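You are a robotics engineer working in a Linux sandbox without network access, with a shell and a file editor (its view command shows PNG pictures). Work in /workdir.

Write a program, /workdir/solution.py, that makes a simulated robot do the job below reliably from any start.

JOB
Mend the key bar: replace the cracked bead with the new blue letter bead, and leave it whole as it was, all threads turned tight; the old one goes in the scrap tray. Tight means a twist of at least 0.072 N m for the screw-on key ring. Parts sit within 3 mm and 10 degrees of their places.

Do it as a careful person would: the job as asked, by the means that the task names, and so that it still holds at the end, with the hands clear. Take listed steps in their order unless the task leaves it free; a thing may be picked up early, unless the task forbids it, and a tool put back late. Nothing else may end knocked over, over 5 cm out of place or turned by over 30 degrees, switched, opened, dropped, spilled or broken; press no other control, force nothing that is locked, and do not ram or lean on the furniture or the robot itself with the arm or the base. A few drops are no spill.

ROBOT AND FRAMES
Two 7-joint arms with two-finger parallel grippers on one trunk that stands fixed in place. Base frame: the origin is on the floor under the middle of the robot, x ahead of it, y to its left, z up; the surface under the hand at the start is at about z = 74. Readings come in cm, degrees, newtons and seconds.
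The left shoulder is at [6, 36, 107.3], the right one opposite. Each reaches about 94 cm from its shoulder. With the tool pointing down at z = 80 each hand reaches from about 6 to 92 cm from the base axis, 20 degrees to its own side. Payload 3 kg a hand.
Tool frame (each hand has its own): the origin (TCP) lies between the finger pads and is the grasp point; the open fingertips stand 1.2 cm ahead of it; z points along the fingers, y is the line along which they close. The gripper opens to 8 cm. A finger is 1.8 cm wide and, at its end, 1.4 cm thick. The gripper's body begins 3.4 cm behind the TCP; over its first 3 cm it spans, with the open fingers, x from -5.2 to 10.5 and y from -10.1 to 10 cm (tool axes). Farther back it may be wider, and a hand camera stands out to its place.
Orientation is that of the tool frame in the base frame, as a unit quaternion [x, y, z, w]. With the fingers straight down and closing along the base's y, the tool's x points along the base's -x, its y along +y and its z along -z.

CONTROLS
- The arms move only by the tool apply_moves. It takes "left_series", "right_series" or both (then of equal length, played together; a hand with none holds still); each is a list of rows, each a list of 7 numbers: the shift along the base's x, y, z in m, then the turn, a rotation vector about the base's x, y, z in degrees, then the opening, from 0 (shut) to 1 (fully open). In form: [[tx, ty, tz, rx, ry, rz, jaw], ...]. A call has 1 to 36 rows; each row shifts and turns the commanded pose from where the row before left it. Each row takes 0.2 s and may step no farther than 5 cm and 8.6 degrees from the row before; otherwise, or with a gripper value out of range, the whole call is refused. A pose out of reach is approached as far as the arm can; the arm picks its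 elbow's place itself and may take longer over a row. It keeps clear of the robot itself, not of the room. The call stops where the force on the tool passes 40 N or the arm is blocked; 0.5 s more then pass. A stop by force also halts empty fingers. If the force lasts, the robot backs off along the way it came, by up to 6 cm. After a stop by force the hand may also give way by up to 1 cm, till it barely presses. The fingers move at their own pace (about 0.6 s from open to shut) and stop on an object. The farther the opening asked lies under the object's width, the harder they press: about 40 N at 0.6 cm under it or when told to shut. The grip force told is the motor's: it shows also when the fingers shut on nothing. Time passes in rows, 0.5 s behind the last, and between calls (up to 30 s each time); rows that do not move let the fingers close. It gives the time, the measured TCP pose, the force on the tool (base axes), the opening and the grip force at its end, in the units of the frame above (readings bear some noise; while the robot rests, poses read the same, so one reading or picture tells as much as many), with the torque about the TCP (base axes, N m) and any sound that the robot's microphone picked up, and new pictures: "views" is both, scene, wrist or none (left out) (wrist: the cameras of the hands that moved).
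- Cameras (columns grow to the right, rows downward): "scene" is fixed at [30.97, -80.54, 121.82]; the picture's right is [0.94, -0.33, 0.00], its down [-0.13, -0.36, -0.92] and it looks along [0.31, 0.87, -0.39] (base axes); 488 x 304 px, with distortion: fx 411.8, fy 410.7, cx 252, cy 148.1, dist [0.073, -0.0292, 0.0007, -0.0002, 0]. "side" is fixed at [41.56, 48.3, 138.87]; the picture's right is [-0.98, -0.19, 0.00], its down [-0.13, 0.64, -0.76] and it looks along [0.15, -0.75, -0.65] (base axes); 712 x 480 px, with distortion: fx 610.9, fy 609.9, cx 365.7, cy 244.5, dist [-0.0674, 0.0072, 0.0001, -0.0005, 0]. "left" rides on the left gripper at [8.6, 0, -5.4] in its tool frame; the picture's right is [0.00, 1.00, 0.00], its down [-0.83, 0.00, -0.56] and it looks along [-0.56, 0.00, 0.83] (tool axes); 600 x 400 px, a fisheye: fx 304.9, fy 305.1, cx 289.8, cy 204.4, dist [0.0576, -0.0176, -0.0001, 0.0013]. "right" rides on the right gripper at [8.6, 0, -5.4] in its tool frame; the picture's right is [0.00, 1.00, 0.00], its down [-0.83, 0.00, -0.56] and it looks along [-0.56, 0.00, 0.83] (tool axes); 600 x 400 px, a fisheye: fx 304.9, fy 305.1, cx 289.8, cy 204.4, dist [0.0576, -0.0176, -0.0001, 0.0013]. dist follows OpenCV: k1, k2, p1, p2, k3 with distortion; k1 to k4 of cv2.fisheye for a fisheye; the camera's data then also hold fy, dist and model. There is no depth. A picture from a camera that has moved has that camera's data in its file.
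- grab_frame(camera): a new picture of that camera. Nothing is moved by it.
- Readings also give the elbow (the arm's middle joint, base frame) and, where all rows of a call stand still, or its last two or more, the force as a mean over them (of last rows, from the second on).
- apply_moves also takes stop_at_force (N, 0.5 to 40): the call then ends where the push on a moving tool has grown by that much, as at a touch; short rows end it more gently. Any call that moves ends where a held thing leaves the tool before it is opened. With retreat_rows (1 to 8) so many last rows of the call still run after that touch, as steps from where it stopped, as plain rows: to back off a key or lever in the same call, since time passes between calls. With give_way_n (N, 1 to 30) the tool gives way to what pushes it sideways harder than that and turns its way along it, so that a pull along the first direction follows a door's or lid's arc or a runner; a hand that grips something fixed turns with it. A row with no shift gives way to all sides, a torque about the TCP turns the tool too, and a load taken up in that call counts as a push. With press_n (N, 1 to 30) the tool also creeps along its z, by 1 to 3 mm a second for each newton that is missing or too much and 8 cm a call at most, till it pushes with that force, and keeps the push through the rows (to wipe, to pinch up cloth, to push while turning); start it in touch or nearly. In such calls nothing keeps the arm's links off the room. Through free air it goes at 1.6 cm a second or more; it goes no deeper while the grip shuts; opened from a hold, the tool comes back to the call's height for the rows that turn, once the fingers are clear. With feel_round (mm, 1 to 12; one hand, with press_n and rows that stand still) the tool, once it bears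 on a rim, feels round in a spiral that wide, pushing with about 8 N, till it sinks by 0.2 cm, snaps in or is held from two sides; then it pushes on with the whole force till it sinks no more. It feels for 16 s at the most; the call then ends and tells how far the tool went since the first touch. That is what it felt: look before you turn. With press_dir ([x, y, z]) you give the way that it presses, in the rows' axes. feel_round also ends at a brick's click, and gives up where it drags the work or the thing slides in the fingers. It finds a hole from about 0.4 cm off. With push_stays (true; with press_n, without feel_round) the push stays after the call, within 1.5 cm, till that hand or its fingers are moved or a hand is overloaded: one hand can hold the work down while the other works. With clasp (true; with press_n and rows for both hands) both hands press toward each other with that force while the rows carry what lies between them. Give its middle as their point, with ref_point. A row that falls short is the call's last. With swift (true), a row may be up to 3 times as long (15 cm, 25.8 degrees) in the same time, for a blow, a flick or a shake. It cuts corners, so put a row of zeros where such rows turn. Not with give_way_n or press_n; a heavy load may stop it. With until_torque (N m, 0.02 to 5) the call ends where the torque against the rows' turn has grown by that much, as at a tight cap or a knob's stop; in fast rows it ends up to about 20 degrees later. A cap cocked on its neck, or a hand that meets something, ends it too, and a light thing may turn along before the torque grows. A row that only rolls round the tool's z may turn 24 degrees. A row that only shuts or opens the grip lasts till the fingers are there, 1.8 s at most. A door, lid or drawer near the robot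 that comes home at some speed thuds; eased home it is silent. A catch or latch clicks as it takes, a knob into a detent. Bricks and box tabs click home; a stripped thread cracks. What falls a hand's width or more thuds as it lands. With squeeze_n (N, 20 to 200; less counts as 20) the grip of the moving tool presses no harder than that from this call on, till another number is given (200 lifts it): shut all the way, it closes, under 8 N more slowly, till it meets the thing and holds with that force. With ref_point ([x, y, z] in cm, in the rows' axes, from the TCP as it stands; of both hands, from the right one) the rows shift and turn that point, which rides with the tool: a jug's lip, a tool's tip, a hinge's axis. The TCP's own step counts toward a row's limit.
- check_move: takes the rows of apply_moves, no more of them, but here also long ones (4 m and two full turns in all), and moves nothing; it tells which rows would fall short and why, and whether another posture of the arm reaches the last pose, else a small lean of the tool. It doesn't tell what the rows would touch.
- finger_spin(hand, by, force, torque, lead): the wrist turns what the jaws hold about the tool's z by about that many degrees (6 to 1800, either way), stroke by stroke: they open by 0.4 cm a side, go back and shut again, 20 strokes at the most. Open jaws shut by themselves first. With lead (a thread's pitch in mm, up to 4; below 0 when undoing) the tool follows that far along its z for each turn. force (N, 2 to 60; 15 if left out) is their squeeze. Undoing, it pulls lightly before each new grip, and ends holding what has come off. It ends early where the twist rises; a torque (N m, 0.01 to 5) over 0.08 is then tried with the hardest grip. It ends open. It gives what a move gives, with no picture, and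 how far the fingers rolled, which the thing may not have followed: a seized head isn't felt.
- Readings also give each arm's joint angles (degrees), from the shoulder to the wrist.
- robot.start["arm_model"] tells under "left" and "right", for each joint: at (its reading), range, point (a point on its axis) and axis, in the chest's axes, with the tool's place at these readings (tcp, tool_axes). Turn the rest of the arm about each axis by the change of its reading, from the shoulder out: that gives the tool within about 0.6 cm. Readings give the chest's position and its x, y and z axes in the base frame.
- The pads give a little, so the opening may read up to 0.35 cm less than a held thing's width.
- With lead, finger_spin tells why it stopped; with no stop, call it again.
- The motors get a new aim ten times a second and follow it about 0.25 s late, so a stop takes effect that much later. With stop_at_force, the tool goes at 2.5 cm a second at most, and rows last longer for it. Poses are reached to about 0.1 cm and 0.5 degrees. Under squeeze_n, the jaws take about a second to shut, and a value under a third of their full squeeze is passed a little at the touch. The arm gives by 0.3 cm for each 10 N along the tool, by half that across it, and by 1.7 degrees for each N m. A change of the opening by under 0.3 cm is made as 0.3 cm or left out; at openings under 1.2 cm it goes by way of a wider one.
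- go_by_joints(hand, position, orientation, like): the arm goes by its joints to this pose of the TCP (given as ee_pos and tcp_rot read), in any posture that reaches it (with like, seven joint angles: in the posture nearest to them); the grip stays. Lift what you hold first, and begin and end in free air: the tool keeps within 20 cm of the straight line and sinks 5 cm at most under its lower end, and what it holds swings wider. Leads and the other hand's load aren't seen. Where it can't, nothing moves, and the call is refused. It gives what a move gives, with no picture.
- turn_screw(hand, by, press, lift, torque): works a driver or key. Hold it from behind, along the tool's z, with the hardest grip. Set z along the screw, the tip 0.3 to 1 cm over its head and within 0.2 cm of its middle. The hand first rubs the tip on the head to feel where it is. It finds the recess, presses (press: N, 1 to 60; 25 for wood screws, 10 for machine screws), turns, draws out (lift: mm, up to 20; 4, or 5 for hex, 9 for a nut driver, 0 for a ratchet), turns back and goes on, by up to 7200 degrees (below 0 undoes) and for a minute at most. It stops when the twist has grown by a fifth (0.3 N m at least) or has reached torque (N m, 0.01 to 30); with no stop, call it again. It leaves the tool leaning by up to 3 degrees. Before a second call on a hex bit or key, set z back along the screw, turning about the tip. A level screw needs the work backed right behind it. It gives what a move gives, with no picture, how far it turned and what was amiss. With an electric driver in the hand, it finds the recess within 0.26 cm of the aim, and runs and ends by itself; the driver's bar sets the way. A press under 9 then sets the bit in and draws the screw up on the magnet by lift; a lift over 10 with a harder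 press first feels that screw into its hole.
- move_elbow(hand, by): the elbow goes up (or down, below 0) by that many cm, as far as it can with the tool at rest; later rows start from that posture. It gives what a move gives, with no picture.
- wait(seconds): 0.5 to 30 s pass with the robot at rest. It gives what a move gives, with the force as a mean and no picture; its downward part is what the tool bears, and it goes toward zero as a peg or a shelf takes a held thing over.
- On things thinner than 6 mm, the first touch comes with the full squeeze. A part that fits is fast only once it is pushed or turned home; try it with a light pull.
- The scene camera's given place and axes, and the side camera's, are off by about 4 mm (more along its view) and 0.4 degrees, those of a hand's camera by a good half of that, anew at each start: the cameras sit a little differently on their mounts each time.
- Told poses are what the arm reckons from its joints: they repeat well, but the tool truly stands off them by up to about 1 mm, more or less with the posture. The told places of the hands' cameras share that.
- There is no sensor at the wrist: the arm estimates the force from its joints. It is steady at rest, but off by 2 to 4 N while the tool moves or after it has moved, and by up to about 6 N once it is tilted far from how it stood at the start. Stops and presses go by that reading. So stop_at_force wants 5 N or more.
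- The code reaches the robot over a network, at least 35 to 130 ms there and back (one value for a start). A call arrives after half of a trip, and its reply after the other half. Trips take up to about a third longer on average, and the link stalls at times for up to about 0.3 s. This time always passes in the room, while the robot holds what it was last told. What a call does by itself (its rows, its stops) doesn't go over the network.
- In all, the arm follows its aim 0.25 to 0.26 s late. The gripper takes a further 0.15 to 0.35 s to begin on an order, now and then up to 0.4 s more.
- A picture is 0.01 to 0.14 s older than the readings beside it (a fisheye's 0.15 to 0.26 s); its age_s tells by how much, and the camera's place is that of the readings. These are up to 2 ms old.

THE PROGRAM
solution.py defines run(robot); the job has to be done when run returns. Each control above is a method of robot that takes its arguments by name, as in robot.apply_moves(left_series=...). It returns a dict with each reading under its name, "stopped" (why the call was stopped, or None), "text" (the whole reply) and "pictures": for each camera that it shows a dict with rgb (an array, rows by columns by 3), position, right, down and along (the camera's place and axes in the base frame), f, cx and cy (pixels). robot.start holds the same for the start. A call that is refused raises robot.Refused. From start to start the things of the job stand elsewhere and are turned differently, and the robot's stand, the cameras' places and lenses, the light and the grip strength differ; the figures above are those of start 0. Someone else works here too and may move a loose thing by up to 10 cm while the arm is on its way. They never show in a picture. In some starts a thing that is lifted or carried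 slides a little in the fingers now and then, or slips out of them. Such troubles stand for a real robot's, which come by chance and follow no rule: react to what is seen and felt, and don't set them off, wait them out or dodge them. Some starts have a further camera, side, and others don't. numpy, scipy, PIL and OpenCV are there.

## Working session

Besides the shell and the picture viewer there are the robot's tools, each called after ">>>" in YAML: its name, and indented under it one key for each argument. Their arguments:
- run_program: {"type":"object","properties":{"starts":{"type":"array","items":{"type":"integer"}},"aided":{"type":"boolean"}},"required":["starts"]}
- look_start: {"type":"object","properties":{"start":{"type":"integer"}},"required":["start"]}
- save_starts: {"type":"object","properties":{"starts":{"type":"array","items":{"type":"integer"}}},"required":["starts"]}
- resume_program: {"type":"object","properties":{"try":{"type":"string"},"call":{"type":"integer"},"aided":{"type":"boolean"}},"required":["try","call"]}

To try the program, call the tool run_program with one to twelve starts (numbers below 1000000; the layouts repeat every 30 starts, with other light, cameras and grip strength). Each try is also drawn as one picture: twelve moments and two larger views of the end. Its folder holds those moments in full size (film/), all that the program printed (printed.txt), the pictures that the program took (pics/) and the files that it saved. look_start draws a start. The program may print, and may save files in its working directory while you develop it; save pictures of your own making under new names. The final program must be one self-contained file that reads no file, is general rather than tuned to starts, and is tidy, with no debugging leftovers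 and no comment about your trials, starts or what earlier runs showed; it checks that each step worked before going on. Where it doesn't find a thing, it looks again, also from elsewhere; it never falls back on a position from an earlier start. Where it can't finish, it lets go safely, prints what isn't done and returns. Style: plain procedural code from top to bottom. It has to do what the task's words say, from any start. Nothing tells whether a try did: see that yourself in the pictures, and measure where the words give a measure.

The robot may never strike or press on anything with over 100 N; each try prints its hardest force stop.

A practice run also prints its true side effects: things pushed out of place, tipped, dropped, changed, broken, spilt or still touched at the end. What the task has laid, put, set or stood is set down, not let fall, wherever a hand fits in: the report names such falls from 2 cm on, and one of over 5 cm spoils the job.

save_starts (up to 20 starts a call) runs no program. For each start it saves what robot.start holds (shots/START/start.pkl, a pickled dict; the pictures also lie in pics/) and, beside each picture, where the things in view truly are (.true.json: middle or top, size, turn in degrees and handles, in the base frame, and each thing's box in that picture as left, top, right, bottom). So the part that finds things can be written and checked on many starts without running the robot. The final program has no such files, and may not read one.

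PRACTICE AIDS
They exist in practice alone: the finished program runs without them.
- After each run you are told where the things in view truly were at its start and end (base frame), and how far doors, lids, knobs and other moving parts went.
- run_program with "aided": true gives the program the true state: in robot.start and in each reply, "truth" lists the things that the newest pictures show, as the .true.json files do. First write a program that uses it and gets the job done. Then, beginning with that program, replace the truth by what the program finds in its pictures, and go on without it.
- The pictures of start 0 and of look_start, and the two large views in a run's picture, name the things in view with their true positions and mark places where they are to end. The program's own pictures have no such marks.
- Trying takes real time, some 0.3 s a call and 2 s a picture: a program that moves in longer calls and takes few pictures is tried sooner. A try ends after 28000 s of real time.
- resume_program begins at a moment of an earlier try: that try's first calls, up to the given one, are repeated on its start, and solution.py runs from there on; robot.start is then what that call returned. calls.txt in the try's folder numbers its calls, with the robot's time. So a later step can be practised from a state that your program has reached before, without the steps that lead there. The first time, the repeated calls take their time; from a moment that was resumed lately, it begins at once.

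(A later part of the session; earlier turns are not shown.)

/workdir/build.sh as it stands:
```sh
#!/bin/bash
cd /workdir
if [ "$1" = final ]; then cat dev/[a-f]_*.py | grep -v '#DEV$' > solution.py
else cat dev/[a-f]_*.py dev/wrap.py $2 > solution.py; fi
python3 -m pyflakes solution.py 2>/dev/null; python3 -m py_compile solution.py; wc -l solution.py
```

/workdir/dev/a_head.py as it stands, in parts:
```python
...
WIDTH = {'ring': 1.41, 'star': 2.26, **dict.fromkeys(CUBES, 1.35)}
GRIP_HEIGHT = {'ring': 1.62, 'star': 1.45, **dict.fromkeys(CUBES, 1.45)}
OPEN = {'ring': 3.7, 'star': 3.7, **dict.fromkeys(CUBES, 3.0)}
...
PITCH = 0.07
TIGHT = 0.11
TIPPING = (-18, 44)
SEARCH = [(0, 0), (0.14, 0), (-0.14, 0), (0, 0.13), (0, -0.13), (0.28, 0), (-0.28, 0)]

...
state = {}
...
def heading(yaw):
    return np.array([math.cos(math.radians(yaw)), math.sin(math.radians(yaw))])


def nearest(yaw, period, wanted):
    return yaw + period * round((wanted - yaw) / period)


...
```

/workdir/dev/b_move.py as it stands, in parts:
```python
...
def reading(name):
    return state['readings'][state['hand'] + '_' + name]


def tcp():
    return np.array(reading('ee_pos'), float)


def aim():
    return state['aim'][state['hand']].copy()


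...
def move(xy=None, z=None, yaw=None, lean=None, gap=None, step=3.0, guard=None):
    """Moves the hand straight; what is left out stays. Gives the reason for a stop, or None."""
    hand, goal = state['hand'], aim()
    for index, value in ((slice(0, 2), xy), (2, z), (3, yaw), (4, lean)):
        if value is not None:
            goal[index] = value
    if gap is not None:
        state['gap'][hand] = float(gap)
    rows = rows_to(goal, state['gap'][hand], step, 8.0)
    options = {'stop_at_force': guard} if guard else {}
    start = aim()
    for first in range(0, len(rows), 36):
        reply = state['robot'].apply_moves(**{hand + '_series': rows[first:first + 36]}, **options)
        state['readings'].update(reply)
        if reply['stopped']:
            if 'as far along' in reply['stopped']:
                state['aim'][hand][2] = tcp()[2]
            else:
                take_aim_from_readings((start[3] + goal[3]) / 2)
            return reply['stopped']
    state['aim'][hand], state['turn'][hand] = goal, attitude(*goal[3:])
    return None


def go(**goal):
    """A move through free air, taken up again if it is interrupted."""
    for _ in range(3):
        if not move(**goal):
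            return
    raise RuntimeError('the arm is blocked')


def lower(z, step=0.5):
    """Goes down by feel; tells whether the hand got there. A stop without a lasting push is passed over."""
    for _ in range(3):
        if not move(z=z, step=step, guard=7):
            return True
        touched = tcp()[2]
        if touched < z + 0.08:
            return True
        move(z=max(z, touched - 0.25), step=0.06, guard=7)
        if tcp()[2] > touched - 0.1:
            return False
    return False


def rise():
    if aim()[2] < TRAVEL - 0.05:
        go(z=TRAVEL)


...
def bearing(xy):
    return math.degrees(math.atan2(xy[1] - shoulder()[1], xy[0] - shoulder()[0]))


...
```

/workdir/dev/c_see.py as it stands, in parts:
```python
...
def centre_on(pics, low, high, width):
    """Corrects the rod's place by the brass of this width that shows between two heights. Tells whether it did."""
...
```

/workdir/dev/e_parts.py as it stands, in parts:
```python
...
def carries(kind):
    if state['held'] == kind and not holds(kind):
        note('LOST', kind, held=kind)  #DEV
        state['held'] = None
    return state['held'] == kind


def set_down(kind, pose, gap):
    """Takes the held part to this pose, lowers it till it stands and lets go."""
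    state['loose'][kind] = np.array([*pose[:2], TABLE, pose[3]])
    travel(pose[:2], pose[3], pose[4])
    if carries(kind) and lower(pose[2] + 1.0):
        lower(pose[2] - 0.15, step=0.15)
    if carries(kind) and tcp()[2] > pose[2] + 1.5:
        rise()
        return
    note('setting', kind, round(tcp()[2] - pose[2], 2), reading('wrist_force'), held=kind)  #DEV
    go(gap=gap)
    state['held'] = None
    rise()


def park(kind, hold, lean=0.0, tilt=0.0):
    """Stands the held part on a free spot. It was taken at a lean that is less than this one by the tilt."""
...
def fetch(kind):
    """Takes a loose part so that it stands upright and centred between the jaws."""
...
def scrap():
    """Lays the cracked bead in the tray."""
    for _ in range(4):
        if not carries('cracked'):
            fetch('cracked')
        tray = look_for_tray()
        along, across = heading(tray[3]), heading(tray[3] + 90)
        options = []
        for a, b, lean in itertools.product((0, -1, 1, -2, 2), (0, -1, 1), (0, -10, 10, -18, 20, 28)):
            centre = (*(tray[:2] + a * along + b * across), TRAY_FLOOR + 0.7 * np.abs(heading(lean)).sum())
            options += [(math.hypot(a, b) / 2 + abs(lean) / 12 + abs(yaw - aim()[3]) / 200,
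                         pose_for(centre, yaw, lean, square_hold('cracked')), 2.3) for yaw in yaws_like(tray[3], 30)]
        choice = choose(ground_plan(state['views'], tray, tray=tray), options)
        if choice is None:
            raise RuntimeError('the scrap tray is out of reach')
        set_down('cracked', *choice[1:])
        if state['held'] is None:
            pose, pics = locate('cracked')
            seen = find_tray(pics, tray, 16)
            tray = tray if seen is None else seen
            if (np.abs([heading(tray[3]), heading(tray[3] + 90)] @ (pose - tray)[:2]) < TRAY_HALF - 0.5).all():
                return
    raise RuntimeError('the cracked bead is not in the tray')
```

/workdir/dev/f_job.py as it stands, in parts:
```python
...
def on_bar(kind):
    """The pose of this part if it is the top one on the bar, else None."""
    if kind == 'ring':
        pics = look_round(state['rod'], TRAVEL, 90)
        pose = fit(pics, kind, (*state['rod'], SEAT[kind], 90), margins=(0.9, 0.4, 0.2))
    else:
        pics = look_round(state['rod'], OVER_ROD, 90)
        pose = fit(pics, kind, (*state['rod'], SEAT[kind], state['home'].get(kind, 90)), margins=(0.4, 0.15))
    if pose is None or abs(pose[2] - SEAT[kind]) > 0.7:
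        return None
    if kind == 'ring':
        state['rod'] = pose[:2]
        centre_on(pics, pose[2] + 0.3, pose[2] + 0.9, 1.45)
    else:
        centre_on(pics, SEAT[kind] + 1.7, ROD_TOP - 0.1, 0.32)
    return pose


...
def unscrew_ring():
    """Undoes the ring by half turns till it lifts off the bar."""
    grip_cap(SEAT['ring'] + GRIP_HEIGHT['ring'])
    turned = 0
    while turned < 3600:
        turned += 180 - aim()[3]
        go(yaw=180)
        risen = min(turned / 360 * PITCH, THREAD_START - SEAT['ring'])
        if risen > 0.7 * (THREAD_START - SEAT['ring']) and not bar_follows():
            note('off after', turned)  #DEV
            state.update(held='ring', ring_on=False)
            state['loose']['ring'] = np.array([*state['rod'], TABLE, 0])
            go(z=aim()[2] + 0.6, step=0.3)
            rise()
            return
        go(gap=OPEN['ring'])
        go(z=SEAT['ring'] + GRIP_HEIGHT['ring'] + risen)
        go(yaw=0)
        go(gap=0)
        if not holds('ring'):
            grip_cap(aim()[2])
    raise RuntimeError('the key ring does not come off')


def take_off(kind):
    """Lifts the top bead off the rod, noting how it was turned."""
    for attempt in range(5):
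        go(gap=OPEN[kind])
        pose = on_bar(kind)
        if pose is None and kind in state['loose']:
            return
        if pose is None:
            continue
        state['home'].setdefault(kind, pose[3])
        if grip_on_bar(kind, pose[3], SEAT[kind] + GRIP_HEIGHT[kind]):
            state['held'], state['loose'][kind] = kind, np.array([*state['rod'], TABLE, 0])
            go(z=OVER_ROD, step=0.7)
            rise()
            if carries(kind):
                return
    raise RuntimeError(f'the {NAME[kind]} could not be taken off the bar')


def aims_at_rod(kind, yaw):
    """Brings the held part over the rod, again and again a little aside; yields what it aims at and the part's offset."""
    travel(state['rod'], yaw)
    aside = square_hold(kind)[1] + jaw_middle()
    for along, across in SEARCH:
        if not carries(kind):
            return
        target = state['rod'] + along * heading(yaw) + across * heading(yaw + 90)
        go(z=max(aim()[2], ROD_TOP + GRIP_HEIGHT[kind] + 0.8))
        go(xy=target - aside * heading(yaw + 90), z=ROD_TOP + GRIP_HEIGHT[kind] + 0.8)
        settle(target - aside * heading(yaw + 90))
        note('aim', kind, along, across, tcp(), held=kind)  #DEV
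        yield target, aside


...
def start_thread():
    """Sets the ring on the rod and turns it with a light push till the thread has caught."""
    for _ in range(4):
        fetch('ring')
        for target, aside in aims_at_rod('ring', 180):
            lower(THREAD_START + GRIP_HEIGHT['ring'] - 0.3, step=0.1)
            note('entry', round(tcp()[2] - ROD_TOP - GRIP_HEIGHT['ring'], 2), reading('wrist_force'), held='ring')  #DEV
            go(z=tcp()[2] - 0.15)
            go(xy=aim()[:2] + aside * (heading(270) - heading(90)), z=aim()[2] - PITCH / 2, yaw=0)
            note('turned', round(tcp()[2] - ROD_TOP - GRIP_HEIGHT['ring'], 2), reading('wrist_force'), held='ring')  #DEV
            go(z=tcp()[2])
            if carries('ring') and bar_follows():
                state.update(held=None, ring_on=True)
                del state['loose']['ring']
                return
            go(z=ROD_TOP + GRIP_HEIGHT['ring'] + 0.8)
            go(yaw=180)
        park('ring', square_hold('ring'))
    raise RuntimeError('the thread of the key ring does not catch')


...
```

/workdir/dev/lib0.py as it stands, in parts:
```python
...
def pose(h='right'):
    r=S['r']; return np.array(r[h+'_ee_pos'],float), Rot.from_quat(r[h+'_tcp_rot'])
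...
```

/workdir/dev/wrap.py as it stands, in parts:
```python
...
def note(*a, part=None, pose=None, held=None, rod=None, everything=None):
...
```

```bash
cd /workdir; cp solution.py dev/v1_dev.py; cut -c1-210 runs/011_start0/log.txt
```

```text
9 #9 lens [145.96 141.   159.  ] [-0.15 -0.08 -0.46]
9 #9 tray [56.54  3.48 74.4  90.  ] 0.94
9 #9 things [([ 58.54, -16.52])] (([74.95, -7.88]), ([ 0.99, -0.1 ])) [([51.57, -9.24]), ([ 58.41, -19.85])]
18 #16 fit ring [ 58.58 -16.48  85.93  91.93] 1.2  ERR [ 0.08  0.12 -0.07  1.93] tilt0
18 #16 side 24 [0.01 0.03 0.03] 1.46
18 #16 side 24 [0.01 0.02 0.03] 1.44
18 #16 rod [ 58.56 -16.46]  ERR [0.06 0.04] yaw-90.0 tilt0
23 #20 gripped ring 1.41 40.0 [ 58.59 -16.46  87.61]  HELD [ 0.01 -0.14 -1.61] yaw-90.0 tilt0 BAR z75.2 yaw-90.0 tilt0
78 #60 lift test 0.55 0.52 1.39  HELD [ 0.06 -0.04 -1.7 ] yaw175.0 tilt0 BAR z75.7 yaw-86.0 tilt0
89 #70 lift test 0.55 0.56 1.39  HELD [ 0.01  0.04 -1.65] yaw-6.0 tilt0 BAR z75.7 yaw-86.0 tilt0
100 #80 lift test 0.5 0.52 1.39  HELD [-0.1  -0.01 -1.63] yaw173.0 tilt0 BAR z75.7 yaw-86.0 tilt0
110 #90 lift test 0.6 0.62 1.36  HELD [ 0.02 -0.02 -1.61] yaw-8.0 tilt0 BAR z75.8 yaw-87.0 tilt0
121 #100 lift test 0.55 0.53 1.39  HELD [-0.04  0.03 -1.63] yaw172.0 tilt0 BAR z75.7 yaw-86.0 tilt0
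132 #110 lift test 0.0 0.64 1.36  HELD [ 0.05  0.03 -1.59] yaw-9.0 tilt0 BAR z75.2 yaw-86.0 tilt0
132 #110 off after 2248.0690208930246
134 #113 choice 8 0.0 [ 45.56 -16.96  75.62 180.     0.  ] 3.7 0.0
146 #116 STOP stopped in row 8 (right hand): the force on the tool changed by as muc  [45.53, -16.94, 75.53] [1.1, -0.2, -0.3]
146 #117 setting ring -0.09 [1.1, -0.2, -0.3]  HELD [ 0.07 -0.06 -1.53] yaw-10.0 tilt0
158 #126 fit star [ 58.54 -16.48  84.99  93.48] 0.6  ERR [-0.06  0.02 -0.11 -0.52] tilt0
158 #126 side 0 [9. 9. 9.] 0.0
163 #130 gripped star 2.22 40.2 [ 58.66 -16.42  86.61]  HELD [-0.06 -0.08 -1.51] yaw-86.0 tilt0 BAR z75.2 yaw-86.0 tilt0
165 #133 choice 10 0.0 [ 45.68 -10.95  75.45  93.48   0.  ] 3.7 0.0
173 #135 STOP stopped in row 29 (right hand): the held thing left the tool; the comm  [45.65, -10.93, 78.46] [0.8, 0.0, 0.6]
178 #138 STOP stopped in row 5 (right hand): the force on the tool changed by as muc  [45.69, -10.99, 76.1] [0.2, 0.0, 0.9]
179 #140 LOST star  HELD [-0.1  -0.52 -2.1 ] yaw-94.0 tilt0
179 #141 setting star 0.65 [-0.9, -0.8, 6.3]  HELD [-0.1  -0.52 -2.1 ] yaw-94.0 tilt0
190 #150 fit red [ 58.54 -16.52  83.59  92.99] 0.5  ERR [ 0.04 -0.02 -0.11 -1.01] tilt0
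190 #150 side 18 [-0.09 -0.08 -0.08] 0.28
190 #150 side 20 [0.01 0.01 0.02] 0.26
190 #150 rod [ 58.55 -16.54]  ERR [ 0.05 -0.04] yaw-86.0 tilt0
195 #154 gripped red 1.34 39.4 [ 58.53 -16.5   85.23]  HELD [-0.03  0.   -1.53] yaw-87.0 tilt0 BAR z75.2 yaw-86.0 tilt0
198 #157 choice 11 0.0 [ 46.55 -22.54  75.45  92.99   0.  ] 3.0 0.0
209 #160 STOP stopped in row 8 (right hand): the force on the tool changed by as muc  [46.58, -22.54, 75.54] [1.7, -1.9, 1.1]
211 #161 STOP stopped in row 5 (right hand): the force on the tool changed by as muc  [46.58, -22.54, 75.54] [1.8, -2.2, 0.3]
211 #162 setting red 0.09 [1.8, -2.2, 0.3]  HELD [-0.08  0.04 -1.54] yaw-87.0 tilt0
221 #171 fit cracked [ 58.55 -16.44  82.12  95.16] 0.6  ERR [ 0.05  0.06 -0.18  1.16] tilt0
221 #171 side 21 [0.08 0.09 0.1 ] 0.22
221 #171 side 21 [0.   0.01 0.01] 0.22
221 #171 rod [ 58.54 -16.45]  ERR [0.04 0.05] yaw-86.0 tilt0
231 #181 gripped cracked 1.34 40.0 [ 58.6  -16.39  83.76]  HELD [ 0.   -0.11 -1.46] yaw-86.0 tilt0 BAR z75.2 yaw-86.0 tilt0
237 #185 tray [56.29  3.48 74.4  90.  ] 0.94
237 #186 choice 900 0.0 [56.29  3.48 75.85  0.    0.  ] 2.3 0.0
248 #190 setting cracked 0.03 [0.6, -0.3, 5.7]  HELD [-0.11 -0.08 -1.48] yaw179.0 tilt0
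254 #197 fit cracked [56.29  3.53 74.12 -1.01] 0.7  ERR [ 0.09  0.13 -0.28 -0.01] tilt0
254 #197 tray [56.54  3.48 74.4  90.  ] 0.93
261 #203 side 24 [0.   0.   0.01] 0.24
261 #203 side 22 [-0.01 -0.01  0.  ] 0.22
261 #203 rod [ 58.55 -16.45]  ERR [0.05 0.05] yaw-86.0 tilt0
267 #210 fit new [ 51.82  -9.18  73.75 -25.44] 0.9  ERR [ 0.12  0.02 -0.25 -0.44] tilt0
267 #210 hole 0.37192112 {(154.5594625939765): np.float32(-0.30096567), (244.5594625939765): np.float32(-0.09666276)}
267 #211 choice 1242 0.6 [ 51.82  -9.18  75.45 -25.44   0.  ] 3.0 [0.   0.   0.75] 0.0
280 #217 gripped new 1.34 40.2  HELD [-0.02  0.02 -1.37] yaw65.0 tilt0
283 #220 choice 8 0.0 [ 53.05  -4.45  75.45 -25.44   0.  ] 3.0 0.0
293 #224 setting new -0.07 [-0.7, -0.6, 3.3]  HELD [ 0.   -0.04 -1.38] yaw65.0 tilt0
300 #231 fit new [ 53.13  -4.41  73.72 -25.3 ] 0.7  ERR [ 0.13  0.09 -0.28 -0.3 ] tilt0
300 #231 hole 0.35956657 {(154.69695297235114): np.float32(-0.3043437), (244.69695297235114): np.float32(-0.013661742)}
300 #232 choice 6 0.1 [53.13 -4.41 75.45 64.7   0.  ] 3.0 [0.   0.   0.75] 0.0
306 #238 fit new [ 53.08  -4.48  73.89 -26.04] 1.0  ERR [ 0.08  0.02 -0.11 -1.04] tilt0
311 #243 gripped new 1.34 40.3  HELD [ 0.   -0.04 -1.4 ] yaw64.0 tilt0
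316 #247 jaw 0.05
320 #252 aim new 0 0 [ 58.6  -16.42  88.92]  HELD [ 0.    0.02 -1.42] yaw96.0 tilt0 BAR z75.2 yaw-86.0 tilt0
322 #254 entry -0.63 [1.9, -1.5, -0.7]  HELD [-0.04  0.03 -1.42] yaw96.0 tilt0 BAR z75.2 yaw-86.0 tilt0
326 #257 seat -0.05 [0.6, -0.7, 1.0]  HELD [ 0.01 -0.05 -1.4 ] yaw95.0 tilt0 BAR z75.2 yaw-87.0 tilt0
332 #264 fit new [ 58.63 -16.37  82.1   95.85] 0.6  ERR [ 0.03  0.03 -0.2  -0.15] tilt0
332 #264 side 20 [-0.02 -0.01  0.  ] 0.22
332 #264 side 21 [0.   0.01 0.01] 0.24
332 #264 rod [ 58.54 -16.46]  ERR [0.04 0.04] yaw-87.0 tilt0
339 #271 fit red [ 46.62 -22.44  73.8    2.8 ] 0.7  ERR [ 0.12  0.06 -0.2  -0.2 ] tilt0
339 #271 hole 0.3837508 {(182.80129570348944): np.float32(0.21361327), (272.8012957034894): np.float32(0.12992364)}
339 #272 choice 8 0.0 [ 46.62 -22.44  75.45  92.8    0.  ] 3.0 [0.   0.   0.75] 0.0
344 #278 fit red [ 46.59 -22.46  73.86   2.28] 0.9  ERR [ 0.09  0.04 -0.14 -0.72] tilt0
350 #283 gripped red 1.34 40.6  HELD [-0.04 -0.06 -1.47] yaw-87.0 tilt0
354 #287 jaw 0.05
357 #290 aim red 0 0 [ 58.59 -16.48  88.9 ]  HELD [ 0.01 -0.02 -1.5 ] yaw-87.0 tilt0 BAR z75.2 yaw-87.0 tilt0
359 #292 entry -0.64 [0.3, -2.2, 0.5]  HELD [-0.03 -0.07 -1.51] yaw-87.0 tilt0 BAR z75.2 yaw-87.0 tilt0
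362 #295 seat 0.01 [1.2, -1.3, 2.0]  HELD [ 0.01 -0.13 -1.46] yaw-87.0 tilt0 BAR z75.2 yaw-87.0 tilt0
368 #302 fit red [ 58.62 -16.47  83.53  94.32] 0.7  ERR [ 0.02  0.03 -0.17  1.32] tilt0
368 #302 side 19 [0.02 0.03 0.04] 0.28
368 #302 side 19 [-0.02 -0.01 -0.01] 0.28
368 #302 rod [ 58.55 -16.42]  ERR [0.05 0.08] yaw-87.0 tilt0
375 #309 fit star [ 45.6  -11.41  73.46  13.24] 1.4  ERR [ 0.    0.09 -0.54 -0.76] tilt0
375 #310 choice 8 0.0 [ 45.72 -11.42  75.45  85.24   0.  ] 3.7 [0.   0.12 0.75] 0.0
380 #316 fit star [ 45.52 -11.42  73.97  15.12] 1.7  ERR [-0.08  0.08 -0.03  1.12] tilt0
387 #323 gripped star 2.27 40.2  HELD [ 0.   -0.13 -1.43] yaw-94.0 tilt0
392 #327 jaw 0.02
397 #334 aim star 0 0 [ 58.66 -16.4   88.93]  HELD [-0.06 -0.1  -1.73] yaw-86.0 tilt0 BAR z75.2 yaw-87.0 tilt0
400 #336 entry -0.62 [-1.1, -0.8, 1.6]  HELD [ 0.03 -0.05 -1.73] yaw-86.0 tilt0 BAR z75.2 yaw-87.0 tilt0
402 #339 seat 0.19 [-1.2, -0.7, 6.2]  HELD [-0.08 -0.13 -1.74] yaw-86.0 tilt0 BAR z75.2 yaw-87.0 tilt1
409 #346 fit star [ 58.55 -16.45  84.99  92.24] 1.2  ERR [-0.05  0.05 -0.11 -1.76] tilt0
409 #346 side 1 [-0.01 -0.01 -0.01] 0.1
415 #353 fit ring [ 45.57 -16.86  73.74  -9.35] 0.5  ERR [-0.03  0.14 -0.26  0.65] tilt0
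415 #354 choice 4 0.4 [ 45.57 -16.86  75.62 170.65   0.  ] 3.7 [0.   0.   0.75] 0.0
421 #360 fit ring [ 45.59 -16.92  73.88  -6.73] 1.3  ERR [-0.01  0.08 -0.12  3.27] tilt0
433 #371 gripped ring 1.41 40.3  HELD [-0.03 -0.03 -1.63] yaw-10.0 tilt0
437 #375 jaw 0.09
444 #384 aim ring 0 0 [ 58.48 -16.34  89.12]  HELD [ 0.02 -0.06 -1.62] yaw-4.0 tilt0 BAR z75.2 yaw-87.0 tilt0
447 #385 STOP stopped in row 15 (right hand): the force on the tool changed by as mu  [58.59, -16.34, 88.04] [0.5, 0.0, 1.3]
449 #387 entry -0.29 [0.5, -0.8, 5.6]  HELD [-0.06  0.02 -1.63] yaw-4.0 tilt1 BAR z75.2 yaw-90.0 tilt1
455 #390 turned -0.31 [0.5, 0.3, 4.9]  HELD [-0.01 -0.03 -1.71] yaw176.0 tilt1 BAR z75.2 yaw-92.0 tilt1
457 #395 lift test 0.55 0.6 1.39  HELD [-0.03 -0.06 -1.7 ] yaw176.0 tilt0 BAR z75.8 yaw-92.0 tilt0
472 #402 spin [ 58.55 -16.36  87.68  -0.11   0.  ] None ['chest axes: [[1.0, 0.0, 0.0], [0.0, 1.0, 0.0], [0.0, 0.0, 1.0]]', 'fingers rolled: 180.0', 'strokes: 2']  HELD [ 0.05 -0.14 -1.38] yaw-5.0 tilt0 BAR z75
486 #408 spin [ 58.51 -16.45  87.7    0.     0.23] None ['chest axes: [[1.0, 0.0, 0.0], [0.0, 1.0, 0.0], [0.0, 0.0, 1.0]]', 'fingers rolled: 180.0', 'strokes: 2']  HELD [-0.11 -0.05 -1.4 ] yaw175.0 tilt0 BAR z7
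499 #414 spin [ 58.49 -16.42  87.72   0.23  -0.23] None ['chest axes: [[1.0, 0.0, 0.0], [0.0, 1.0, 0.0], [0.0, 0.0, 1.0]]', 'fingers rolled: 180.0', 'strokes: 2']  HELD [ 0.11 -0.08 -1.42] yaw-6.0 tilt0 BAR z75
512 #420 spin [ 58.42 -16.19  87.7    0.    -0.46] None ['chest axes: [[1.0, 0.0, 0.0], [0.0, 1.0, 0.0], [0.0, 0.0, 1.0]]', 'fingers rolled: 180.0', 'strokes: 2']  HELD [-0.02 -0.31 -1.5 ] yaw173.0 tilt0 BAR z7
526 #426 spin [ 58.47 -16.4   87.67  -0.23  -0.23] None ['chest axes: [[1.0, 0.0, 0.0], [0.0, 1.0, 0.0], [0.0, 0.0, 1.0]]', 'fingers rolled: 180.0', 'strokes: 2']  HELD [ 0.13 -0.1  -1.47] yaw-8.0 tilt0 BAR z75
540 #432 spin [ 58.52 -16.38  87.65   0.46  -0.11] None ['chest axes: [[1.0, 0.0, 0.0], [0.0, 1.0, 0.0], [0.0, 0.0, 1.0]]', 'fingers rolled: 180.0', 'strokes: 2']  HELD [-0.12 -0.12 -1.55] yaw172.0 tilt0 BAR z7
553 #438 spin [ 58.35 -16.33  87.71   0.34  -0.23] None ['chest axes: [[1.0, 0.0, 0.0], [0.0, 1.0, 0.0], [0.0, 0.0, 1.0]]', 'fingers rolled: 180.0', 'strokes: 2']  HELD [ 0.15 -0.17 -1.61] yaw-6.0 tilt0 BAR z75
567 #444 spin [ 58.47 -16.38  87.7    0.23  -0.34] None ['chest axes: [[1.0, 0.0, 0.0], [0.0, 1.0, 0.0], [0.0, 0.0, 1.0]]', 'fingers rolled: 180.0', 'strokes: 2']  HELD [-0.07 -0.12 -1.6 ] yaw175.0 tilt0 BAR z7
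580 #450 spin [ 58.47 -16.38  87.72   0.23  -0.23] None ['chest axes: [[1.0, 0.0, 0.0], [0.0, 1.0, 0.0], [0.0, 0.0, 1.0]]', 'fingers rolled: 180.0', 'strokes: 2']  HELD [ 0.13 -0.12 -1.72] yaw-6.0 tilt0 BAR z75
594 #456 spin [ 58.42 -16.42  87.72   0.23  -0.23] None ['chest axes: [[1.0, 0.0, 0.0], [0.0, 1.0, 0.0], [0.0, 0.0, 1.0]]', 'fingers rolled: 180.0', 'strokes: 2']  HELD [-0.02 -0.08 -1.72] yaw174.0 tilt0 BAR z7
608 #462 spin [ 58.45 -16.43  87.69   0.34  -0.34] None ['chest axes: [[1.0, 0.0, 0.0], [0.0, 1.0, 0.0], [0.0, 0.0, 1.0]]', 'fingers rolled: 180.0', 'strokes: 2']  HELD [ 0.15 -0.07 -1.69] yaw-5.0 tilt0 BAR z75
625 #468 spin [ 58.54 -16.43  87.69 156.57   0.22] the twist at the wrist rose to the torque asked for ['fingers rolled: 11.0', 'strokes: 2', 'stopped: the twist at the wrist rose to the torque asked for']  HEL
640 #471 spin [ 58.56 -16.45  87.68 128.71   0.21] the twist at the wrist rose to the torque asked for ['fingers rolled: 20.0', 'strokes: 2', 'stopped: the twist at the wrist rose to the torque asked for']  HEL
648 #478 fit ring [ 58.54 -16.45  86.   147.58] 0.8  ERR [ 0.04  0.05  0.   -0.42] tilt0
648 #478 side 22 [-0.08  0.01  0.07] 1.46
648 #478 side 21 [-0.01  0.01  0.02] 1.48
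648 #478 rod [ 58.53 -16.43]  ERR [0.03 0.07] yaw-94.0 tilt0
654 #481 right [('bead b', -94.0, 0, 75.2), ('flower', -92.0, 0, 77.2), ('letter', -92.0, 0, 78.1), ('letter', -92.0, 0, 79.5), ('letter', -92.0, 0, 80.9), ('letter', 91.0, 0, 82.3), ('letter', -91.0, 0, 83.7),
654 #481 scene [('bead b', -94.0, 0, 75.2), ('flower', -92.0, 0, 77.2), ('letter', -92.0, 0, 78.1), ('letter', -92.0, 0, 79.5), ('letter', -92.0, 0, 80.9), ('letter', 91.0, 0, 82.3), ('letter', -91.0, 0, 83.7),
654 #481 END
```

View /workdir/runs/011_start0/film.png

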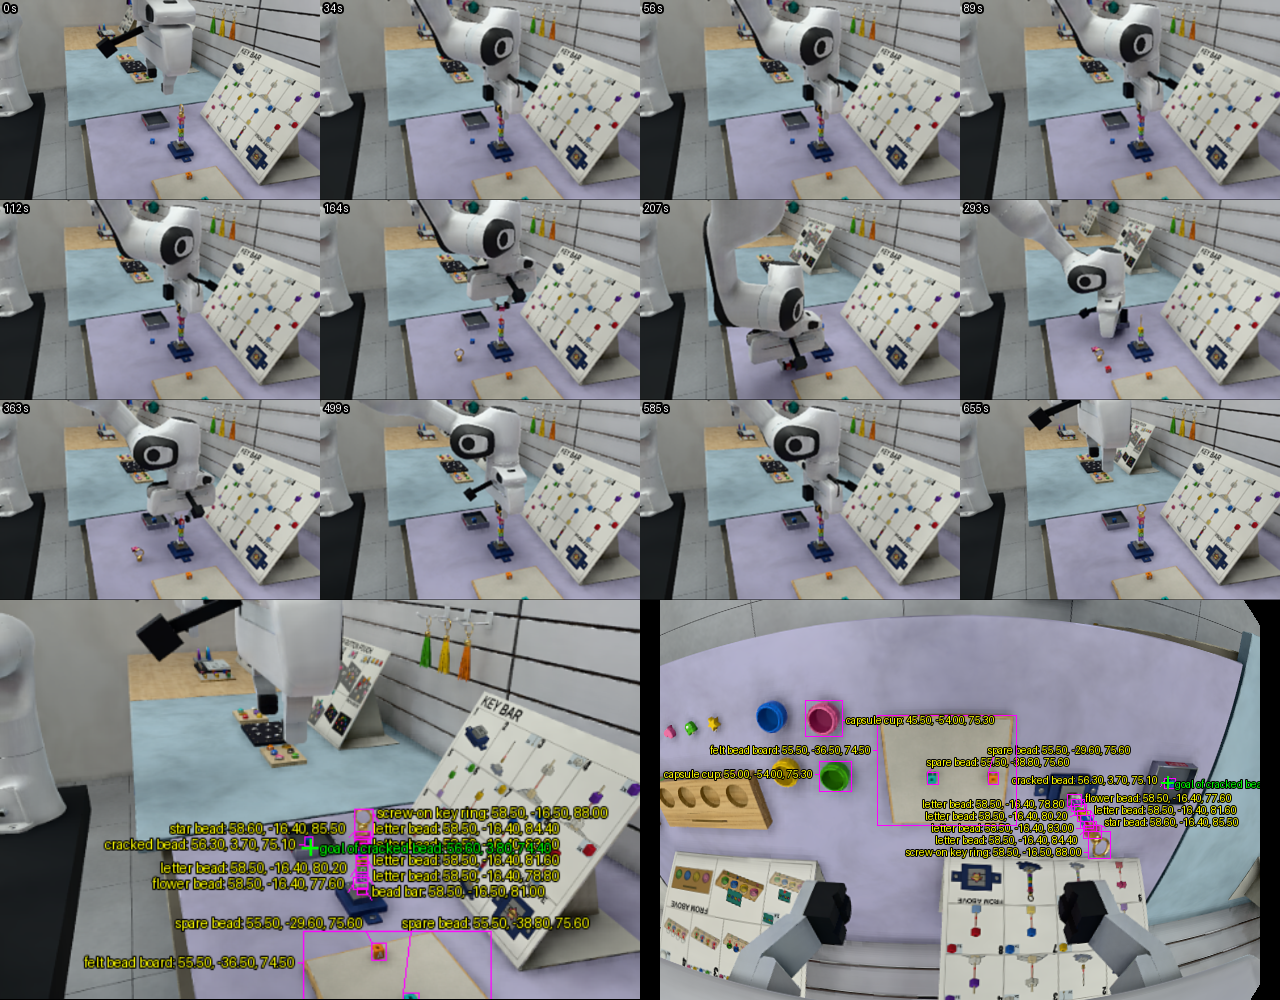

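```bash
cd /workdir; cat > dig.py <<'EOF'
import sys,re,glob,numpy as np
# digest of logs: python3 dig.py RUN [starts]
def nums(s): return np.array([float(x) for x in re.findall(r'-?\d+\.?\d*(?:e-?\d+)?',s)])
ds=[f'runs/{sys.argv[1]}_start{s}' for s in sys.argv[2:]] or sorted(glob.glob(f'runs/{sys.argv[1]}_start*'),key=lambda d:int(d.split('start')[1]))
for d in ds:
    L=open(d+'/log.txt').read().split('\n'); out=[]; spins=0; ent=''
    for l in L:
        m=re.match(r'(\d+) #(\d+) (.*)',l)
        if not m: out.append(l[:150]) if l.strip() else 0; continue
        t,n,b=m.groups(); w=b.split()[0]; tag=f'[{t}s#{n}] '
        if w=='STOP':
            if 'changed by' not in b or 'heard' in b: out.append(tag+re.sub(r'stopped in row \d+ |\(\w+ hand\): ','',b)[:130])
        elif w in('LOST','REFUSED','Traceback'): out.append(tag+b[:150])
        elif w=='fit':
            mis=float(b.split(']')[1].split()[0])
            e=nums(b.split('ERR')[1].split('tilt')[0]) if 'ERR' in b else np.zeros(4)
            if mis>2.4 or abs(e[:2]).max()>.3 or abs(e[3])>7: out.append(tag+b[:130])
        elif w=='rod' and 'ERR' in b and abs(nums(b.split('ERR')[1])[:2]).max()>.19: out.append(tag+b[:100])
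        elif w=='aim' and ' 0 0 ' not in b: out.append(tag+b[:110])
        elif w=='aim' and 'HELD' in b:
            h=nums(b.split('HELD')[1]); z=-1.62 if 'ring' in b else -1.45
            if abs(h[2]-z)>.17 or h[4]>2: out.append(tag+'SLID '+b[:12]+b.split('HELD')[1][:40])
        elif w=='choice':
            c=nums(b)
            if c[1]>1.5 or abs(c[6])>0: out.append(tag+b[:100])
        elif w=='gripped' and not(1.25<float(b.split()[2])<1.5 or 2.15<float(b.split()[2])<2.35): out.append(tag+b[:120])
        elif w=='setting' and abs(float(b.split()[2]))>.25: out.append(tag+b[:110])
        elif w=='seat' and abs(float(b.split()[1]))>.25: out.append(tag+b[:110])
        elif w=='off': ent+=f' off{float(b.split()[2]):.0f}'
        elif w=='spin':
            spins+=1
            if 'None' not in b[:60]: ent+=f' spin{spins}@{nums(b)[3]:.0f}'
        elif w=='right': ent+=' END '+' '.join(f"{a[:2]}{float(y):.0f}"+(f't{tl}' if tl not in('0','1') else '') for a,y,tl in re.findall(r"\('([\w\- ]+)', (-?[\d.]+), (\d+)",b))
        elif w=='END': ent+=f' {t}s'
    print(d[5:],ent); [print('    ',o) for o in out[:int(__import__('os').environ.get('N',14))]]
EOF
python3 dig.py 011; grep -E "star|ring" runs/011_start5/log.txt | grep HELD | cut -c1-150 | head -12; ls runs/011_start0/pics | sed -n '20,40p' | tr '\n' ' '
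```

```text
011_start0  off2248 spin12@157 spin13@129 END be-94 fl-92 le-92 le-92 le-92 le91 le-91 st-89 sc-32 654s
     [173s#135] STOP the held thing left the tool; the comm  [45.65, -10.93, 78.46] [0.8, 0.0, 0.6]
     [179s#140] LOST star  HELD [-0.1  -0.52 -2.1 ] yaw-94.0 tilt0
     [179s#141] setting star 0.65 [-0.9, -0.8, 6.3]  HELD [-0.1  -0.52 -2.1 ] yaw-94.0 tilt0
     [397s#334] SLID aim star 0 0 [-0.06 -0.1  -1.73] yaw-86.0 tilt0 BAR 
011_start5  off2249 spin12@165 spin13@153 END fl-90 le-90 le-90 le-90 le89 le-91 st-89 sc-28 628s
23 #20 gripped ring 1.4 28.1 [ 68.51 -16.53  87.65]  HELD [-0.01 -0.07 -1.65] yaw-90.0 tilt0 BAR z75.2 yaw-90.0 tilt0
148 #118 setting ring 0.0 [-2.2, -0.9, 4.6]  HELD [ 0.15  0.01 -1.62] yaw-14.0 tilt0
165 #131 gripped star 2.25 28.0 [ 68.63 -16.51  86.59]  HELD [-0.03  0.01 -1.49] yaw-86.0 tilt0 BAR z75.2 yaw-86.0 tilt0
179 #138 setting star 0.1 [0.2, -0.6, 4.4]  HELD [ 0.    0.01 -1.55] yaw-86.0 tilt0
364 #308 gripped star 2.26 27.9  HELD [ 0.05  0.04 -1.51] yaw-86.0 tilt1
372 #317 aim star 0 0 [ 68.56 -16.51  88.96]  HELD [ 0.04  0.01 -1.56] yaw-87.0 tilt1 BAR z75.2 yaw-87.0 tilt0
407 #354 gripped ring 1.4 27.8  HELD [ 0.09 -0.03 -1.59] yaw-14.0 tilt0
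416 #363 aim ring 0 0 [ 68.48 -16.58  89.16]  HELD [ 0.12 -0.02 -1.66] yaw1.0 tilt0 BAR z75.2 yaw-87.0 tilt0
019_right.png 024_right.json 024_right.png 070_right.json 070_right.png 072_right.json 072_right.png 074_right.json 074_right.png 082_right.json 082_right.png 084_right.json 084_right.png 086_right.json 086_right.png 094_right.json 094_right.png 097_right.json 097_right.png 098_right.json 098_right.png 
```

```bash
cd /workdir; python3 - <<'EOF'
s=open('dev/b_move.py').read()
s=s.replace('''        if not move(z=z, step=step, guard=7):
            return True
        touched = tcp()[2]
''','''        stop = move(z=z, step=step, guard=7)
        if not stop or 'left the tool' in stop:
            return not stop
        touched = tcp()[2]
''')
open('dev/b_move.py','w').write(s)
s=open('dev/a_head.py').read()
s=s.replace("GRIP_HEIGHT = {'ring': 1.62, 'star': 1.45,","GRIP_HEIGHT = {'ring': 1.62, 'star': 1.36,").replace("TIGHT = 0.11\n","TIGHT = 0.11\nTIGHTENING_TURN = 26\n")
open('dev/a_head.py','w').write(s)
s=open('dev/e_parts.py').read()
s=s.replace('''    if carries(kind) and tcp()[2] > pose[2] + 1.5:
        rise()
        return
    note('setting', kind, round(tcp()[2] - pose[2], 2), reading('wrist_force'), held=kind)  #DEV
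    go(gap=gap)
    state['held'] = None
    rise()
''','''    note('setting', kind, round(tcp()[2] - pose[2], 2), reading('wrist_force'), held=kind)  #DEV
    if not carries(kind) or tcp()[2] < pose[2] + 1.5:
        go(gap=gap)
        state['held'] = None
    rise()
''')
open('dev/e_parts.py','w').write(s)
s=open('dev/f_job.py').read()
s=s.replace('''        state['rod'] = pose[:2]
        centre_on(pics, pose[2] + 0.3''','''        state['rod'] = pose[:2]
        centre_on(pics, pose[2] + 0.3''')
s=s.replace("        state['home'].setdefault(kind, pose[3])\n","")
s=s.replace("        return None\n    if kind == 'ring':\n        state['rod']","        return None\n    state['home'].setdefault(kind, pose[3])\n    if kind == 'ring':\n        state['rod']")
s=s.replace('''    for _ in range(4):
        fetch('ring')
        for target, aside in aims_at_rod('ring', 180):''','''    first = nearest(state['home']['ring'] + TIGHTENING_TURN, 180, 110)
    last = max(first - 180, bearing(state['rod']) - 95)
    for _ in range(4):
        fetch('ring')
        for aside in aims_at_rod('ring', first):''')
s=s.replace("go(xy=aim()[:2] + aside * (heading(270) - heading(90)), z=aim()[2] - PITCH / 2, yaw=0)","go(xy=aim()[:2] + aside * (heading(first + 90) - heading(last + 90)), z=aim()[2] - PITCH / 2, yaw=last)")
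s=s.replace("            go(yaw=180)\n        park('ring'","            go(yaw=first)\n        park('ring'")
s=s.replace("yield target, aside","yield aside").replace("yields what it aims at and the part's offset","yields the part's offset in the jaws")
open('dev/f_job.py','w').write(s)
EOF
./build.sh dev
```

```text
1160 solution.py
```

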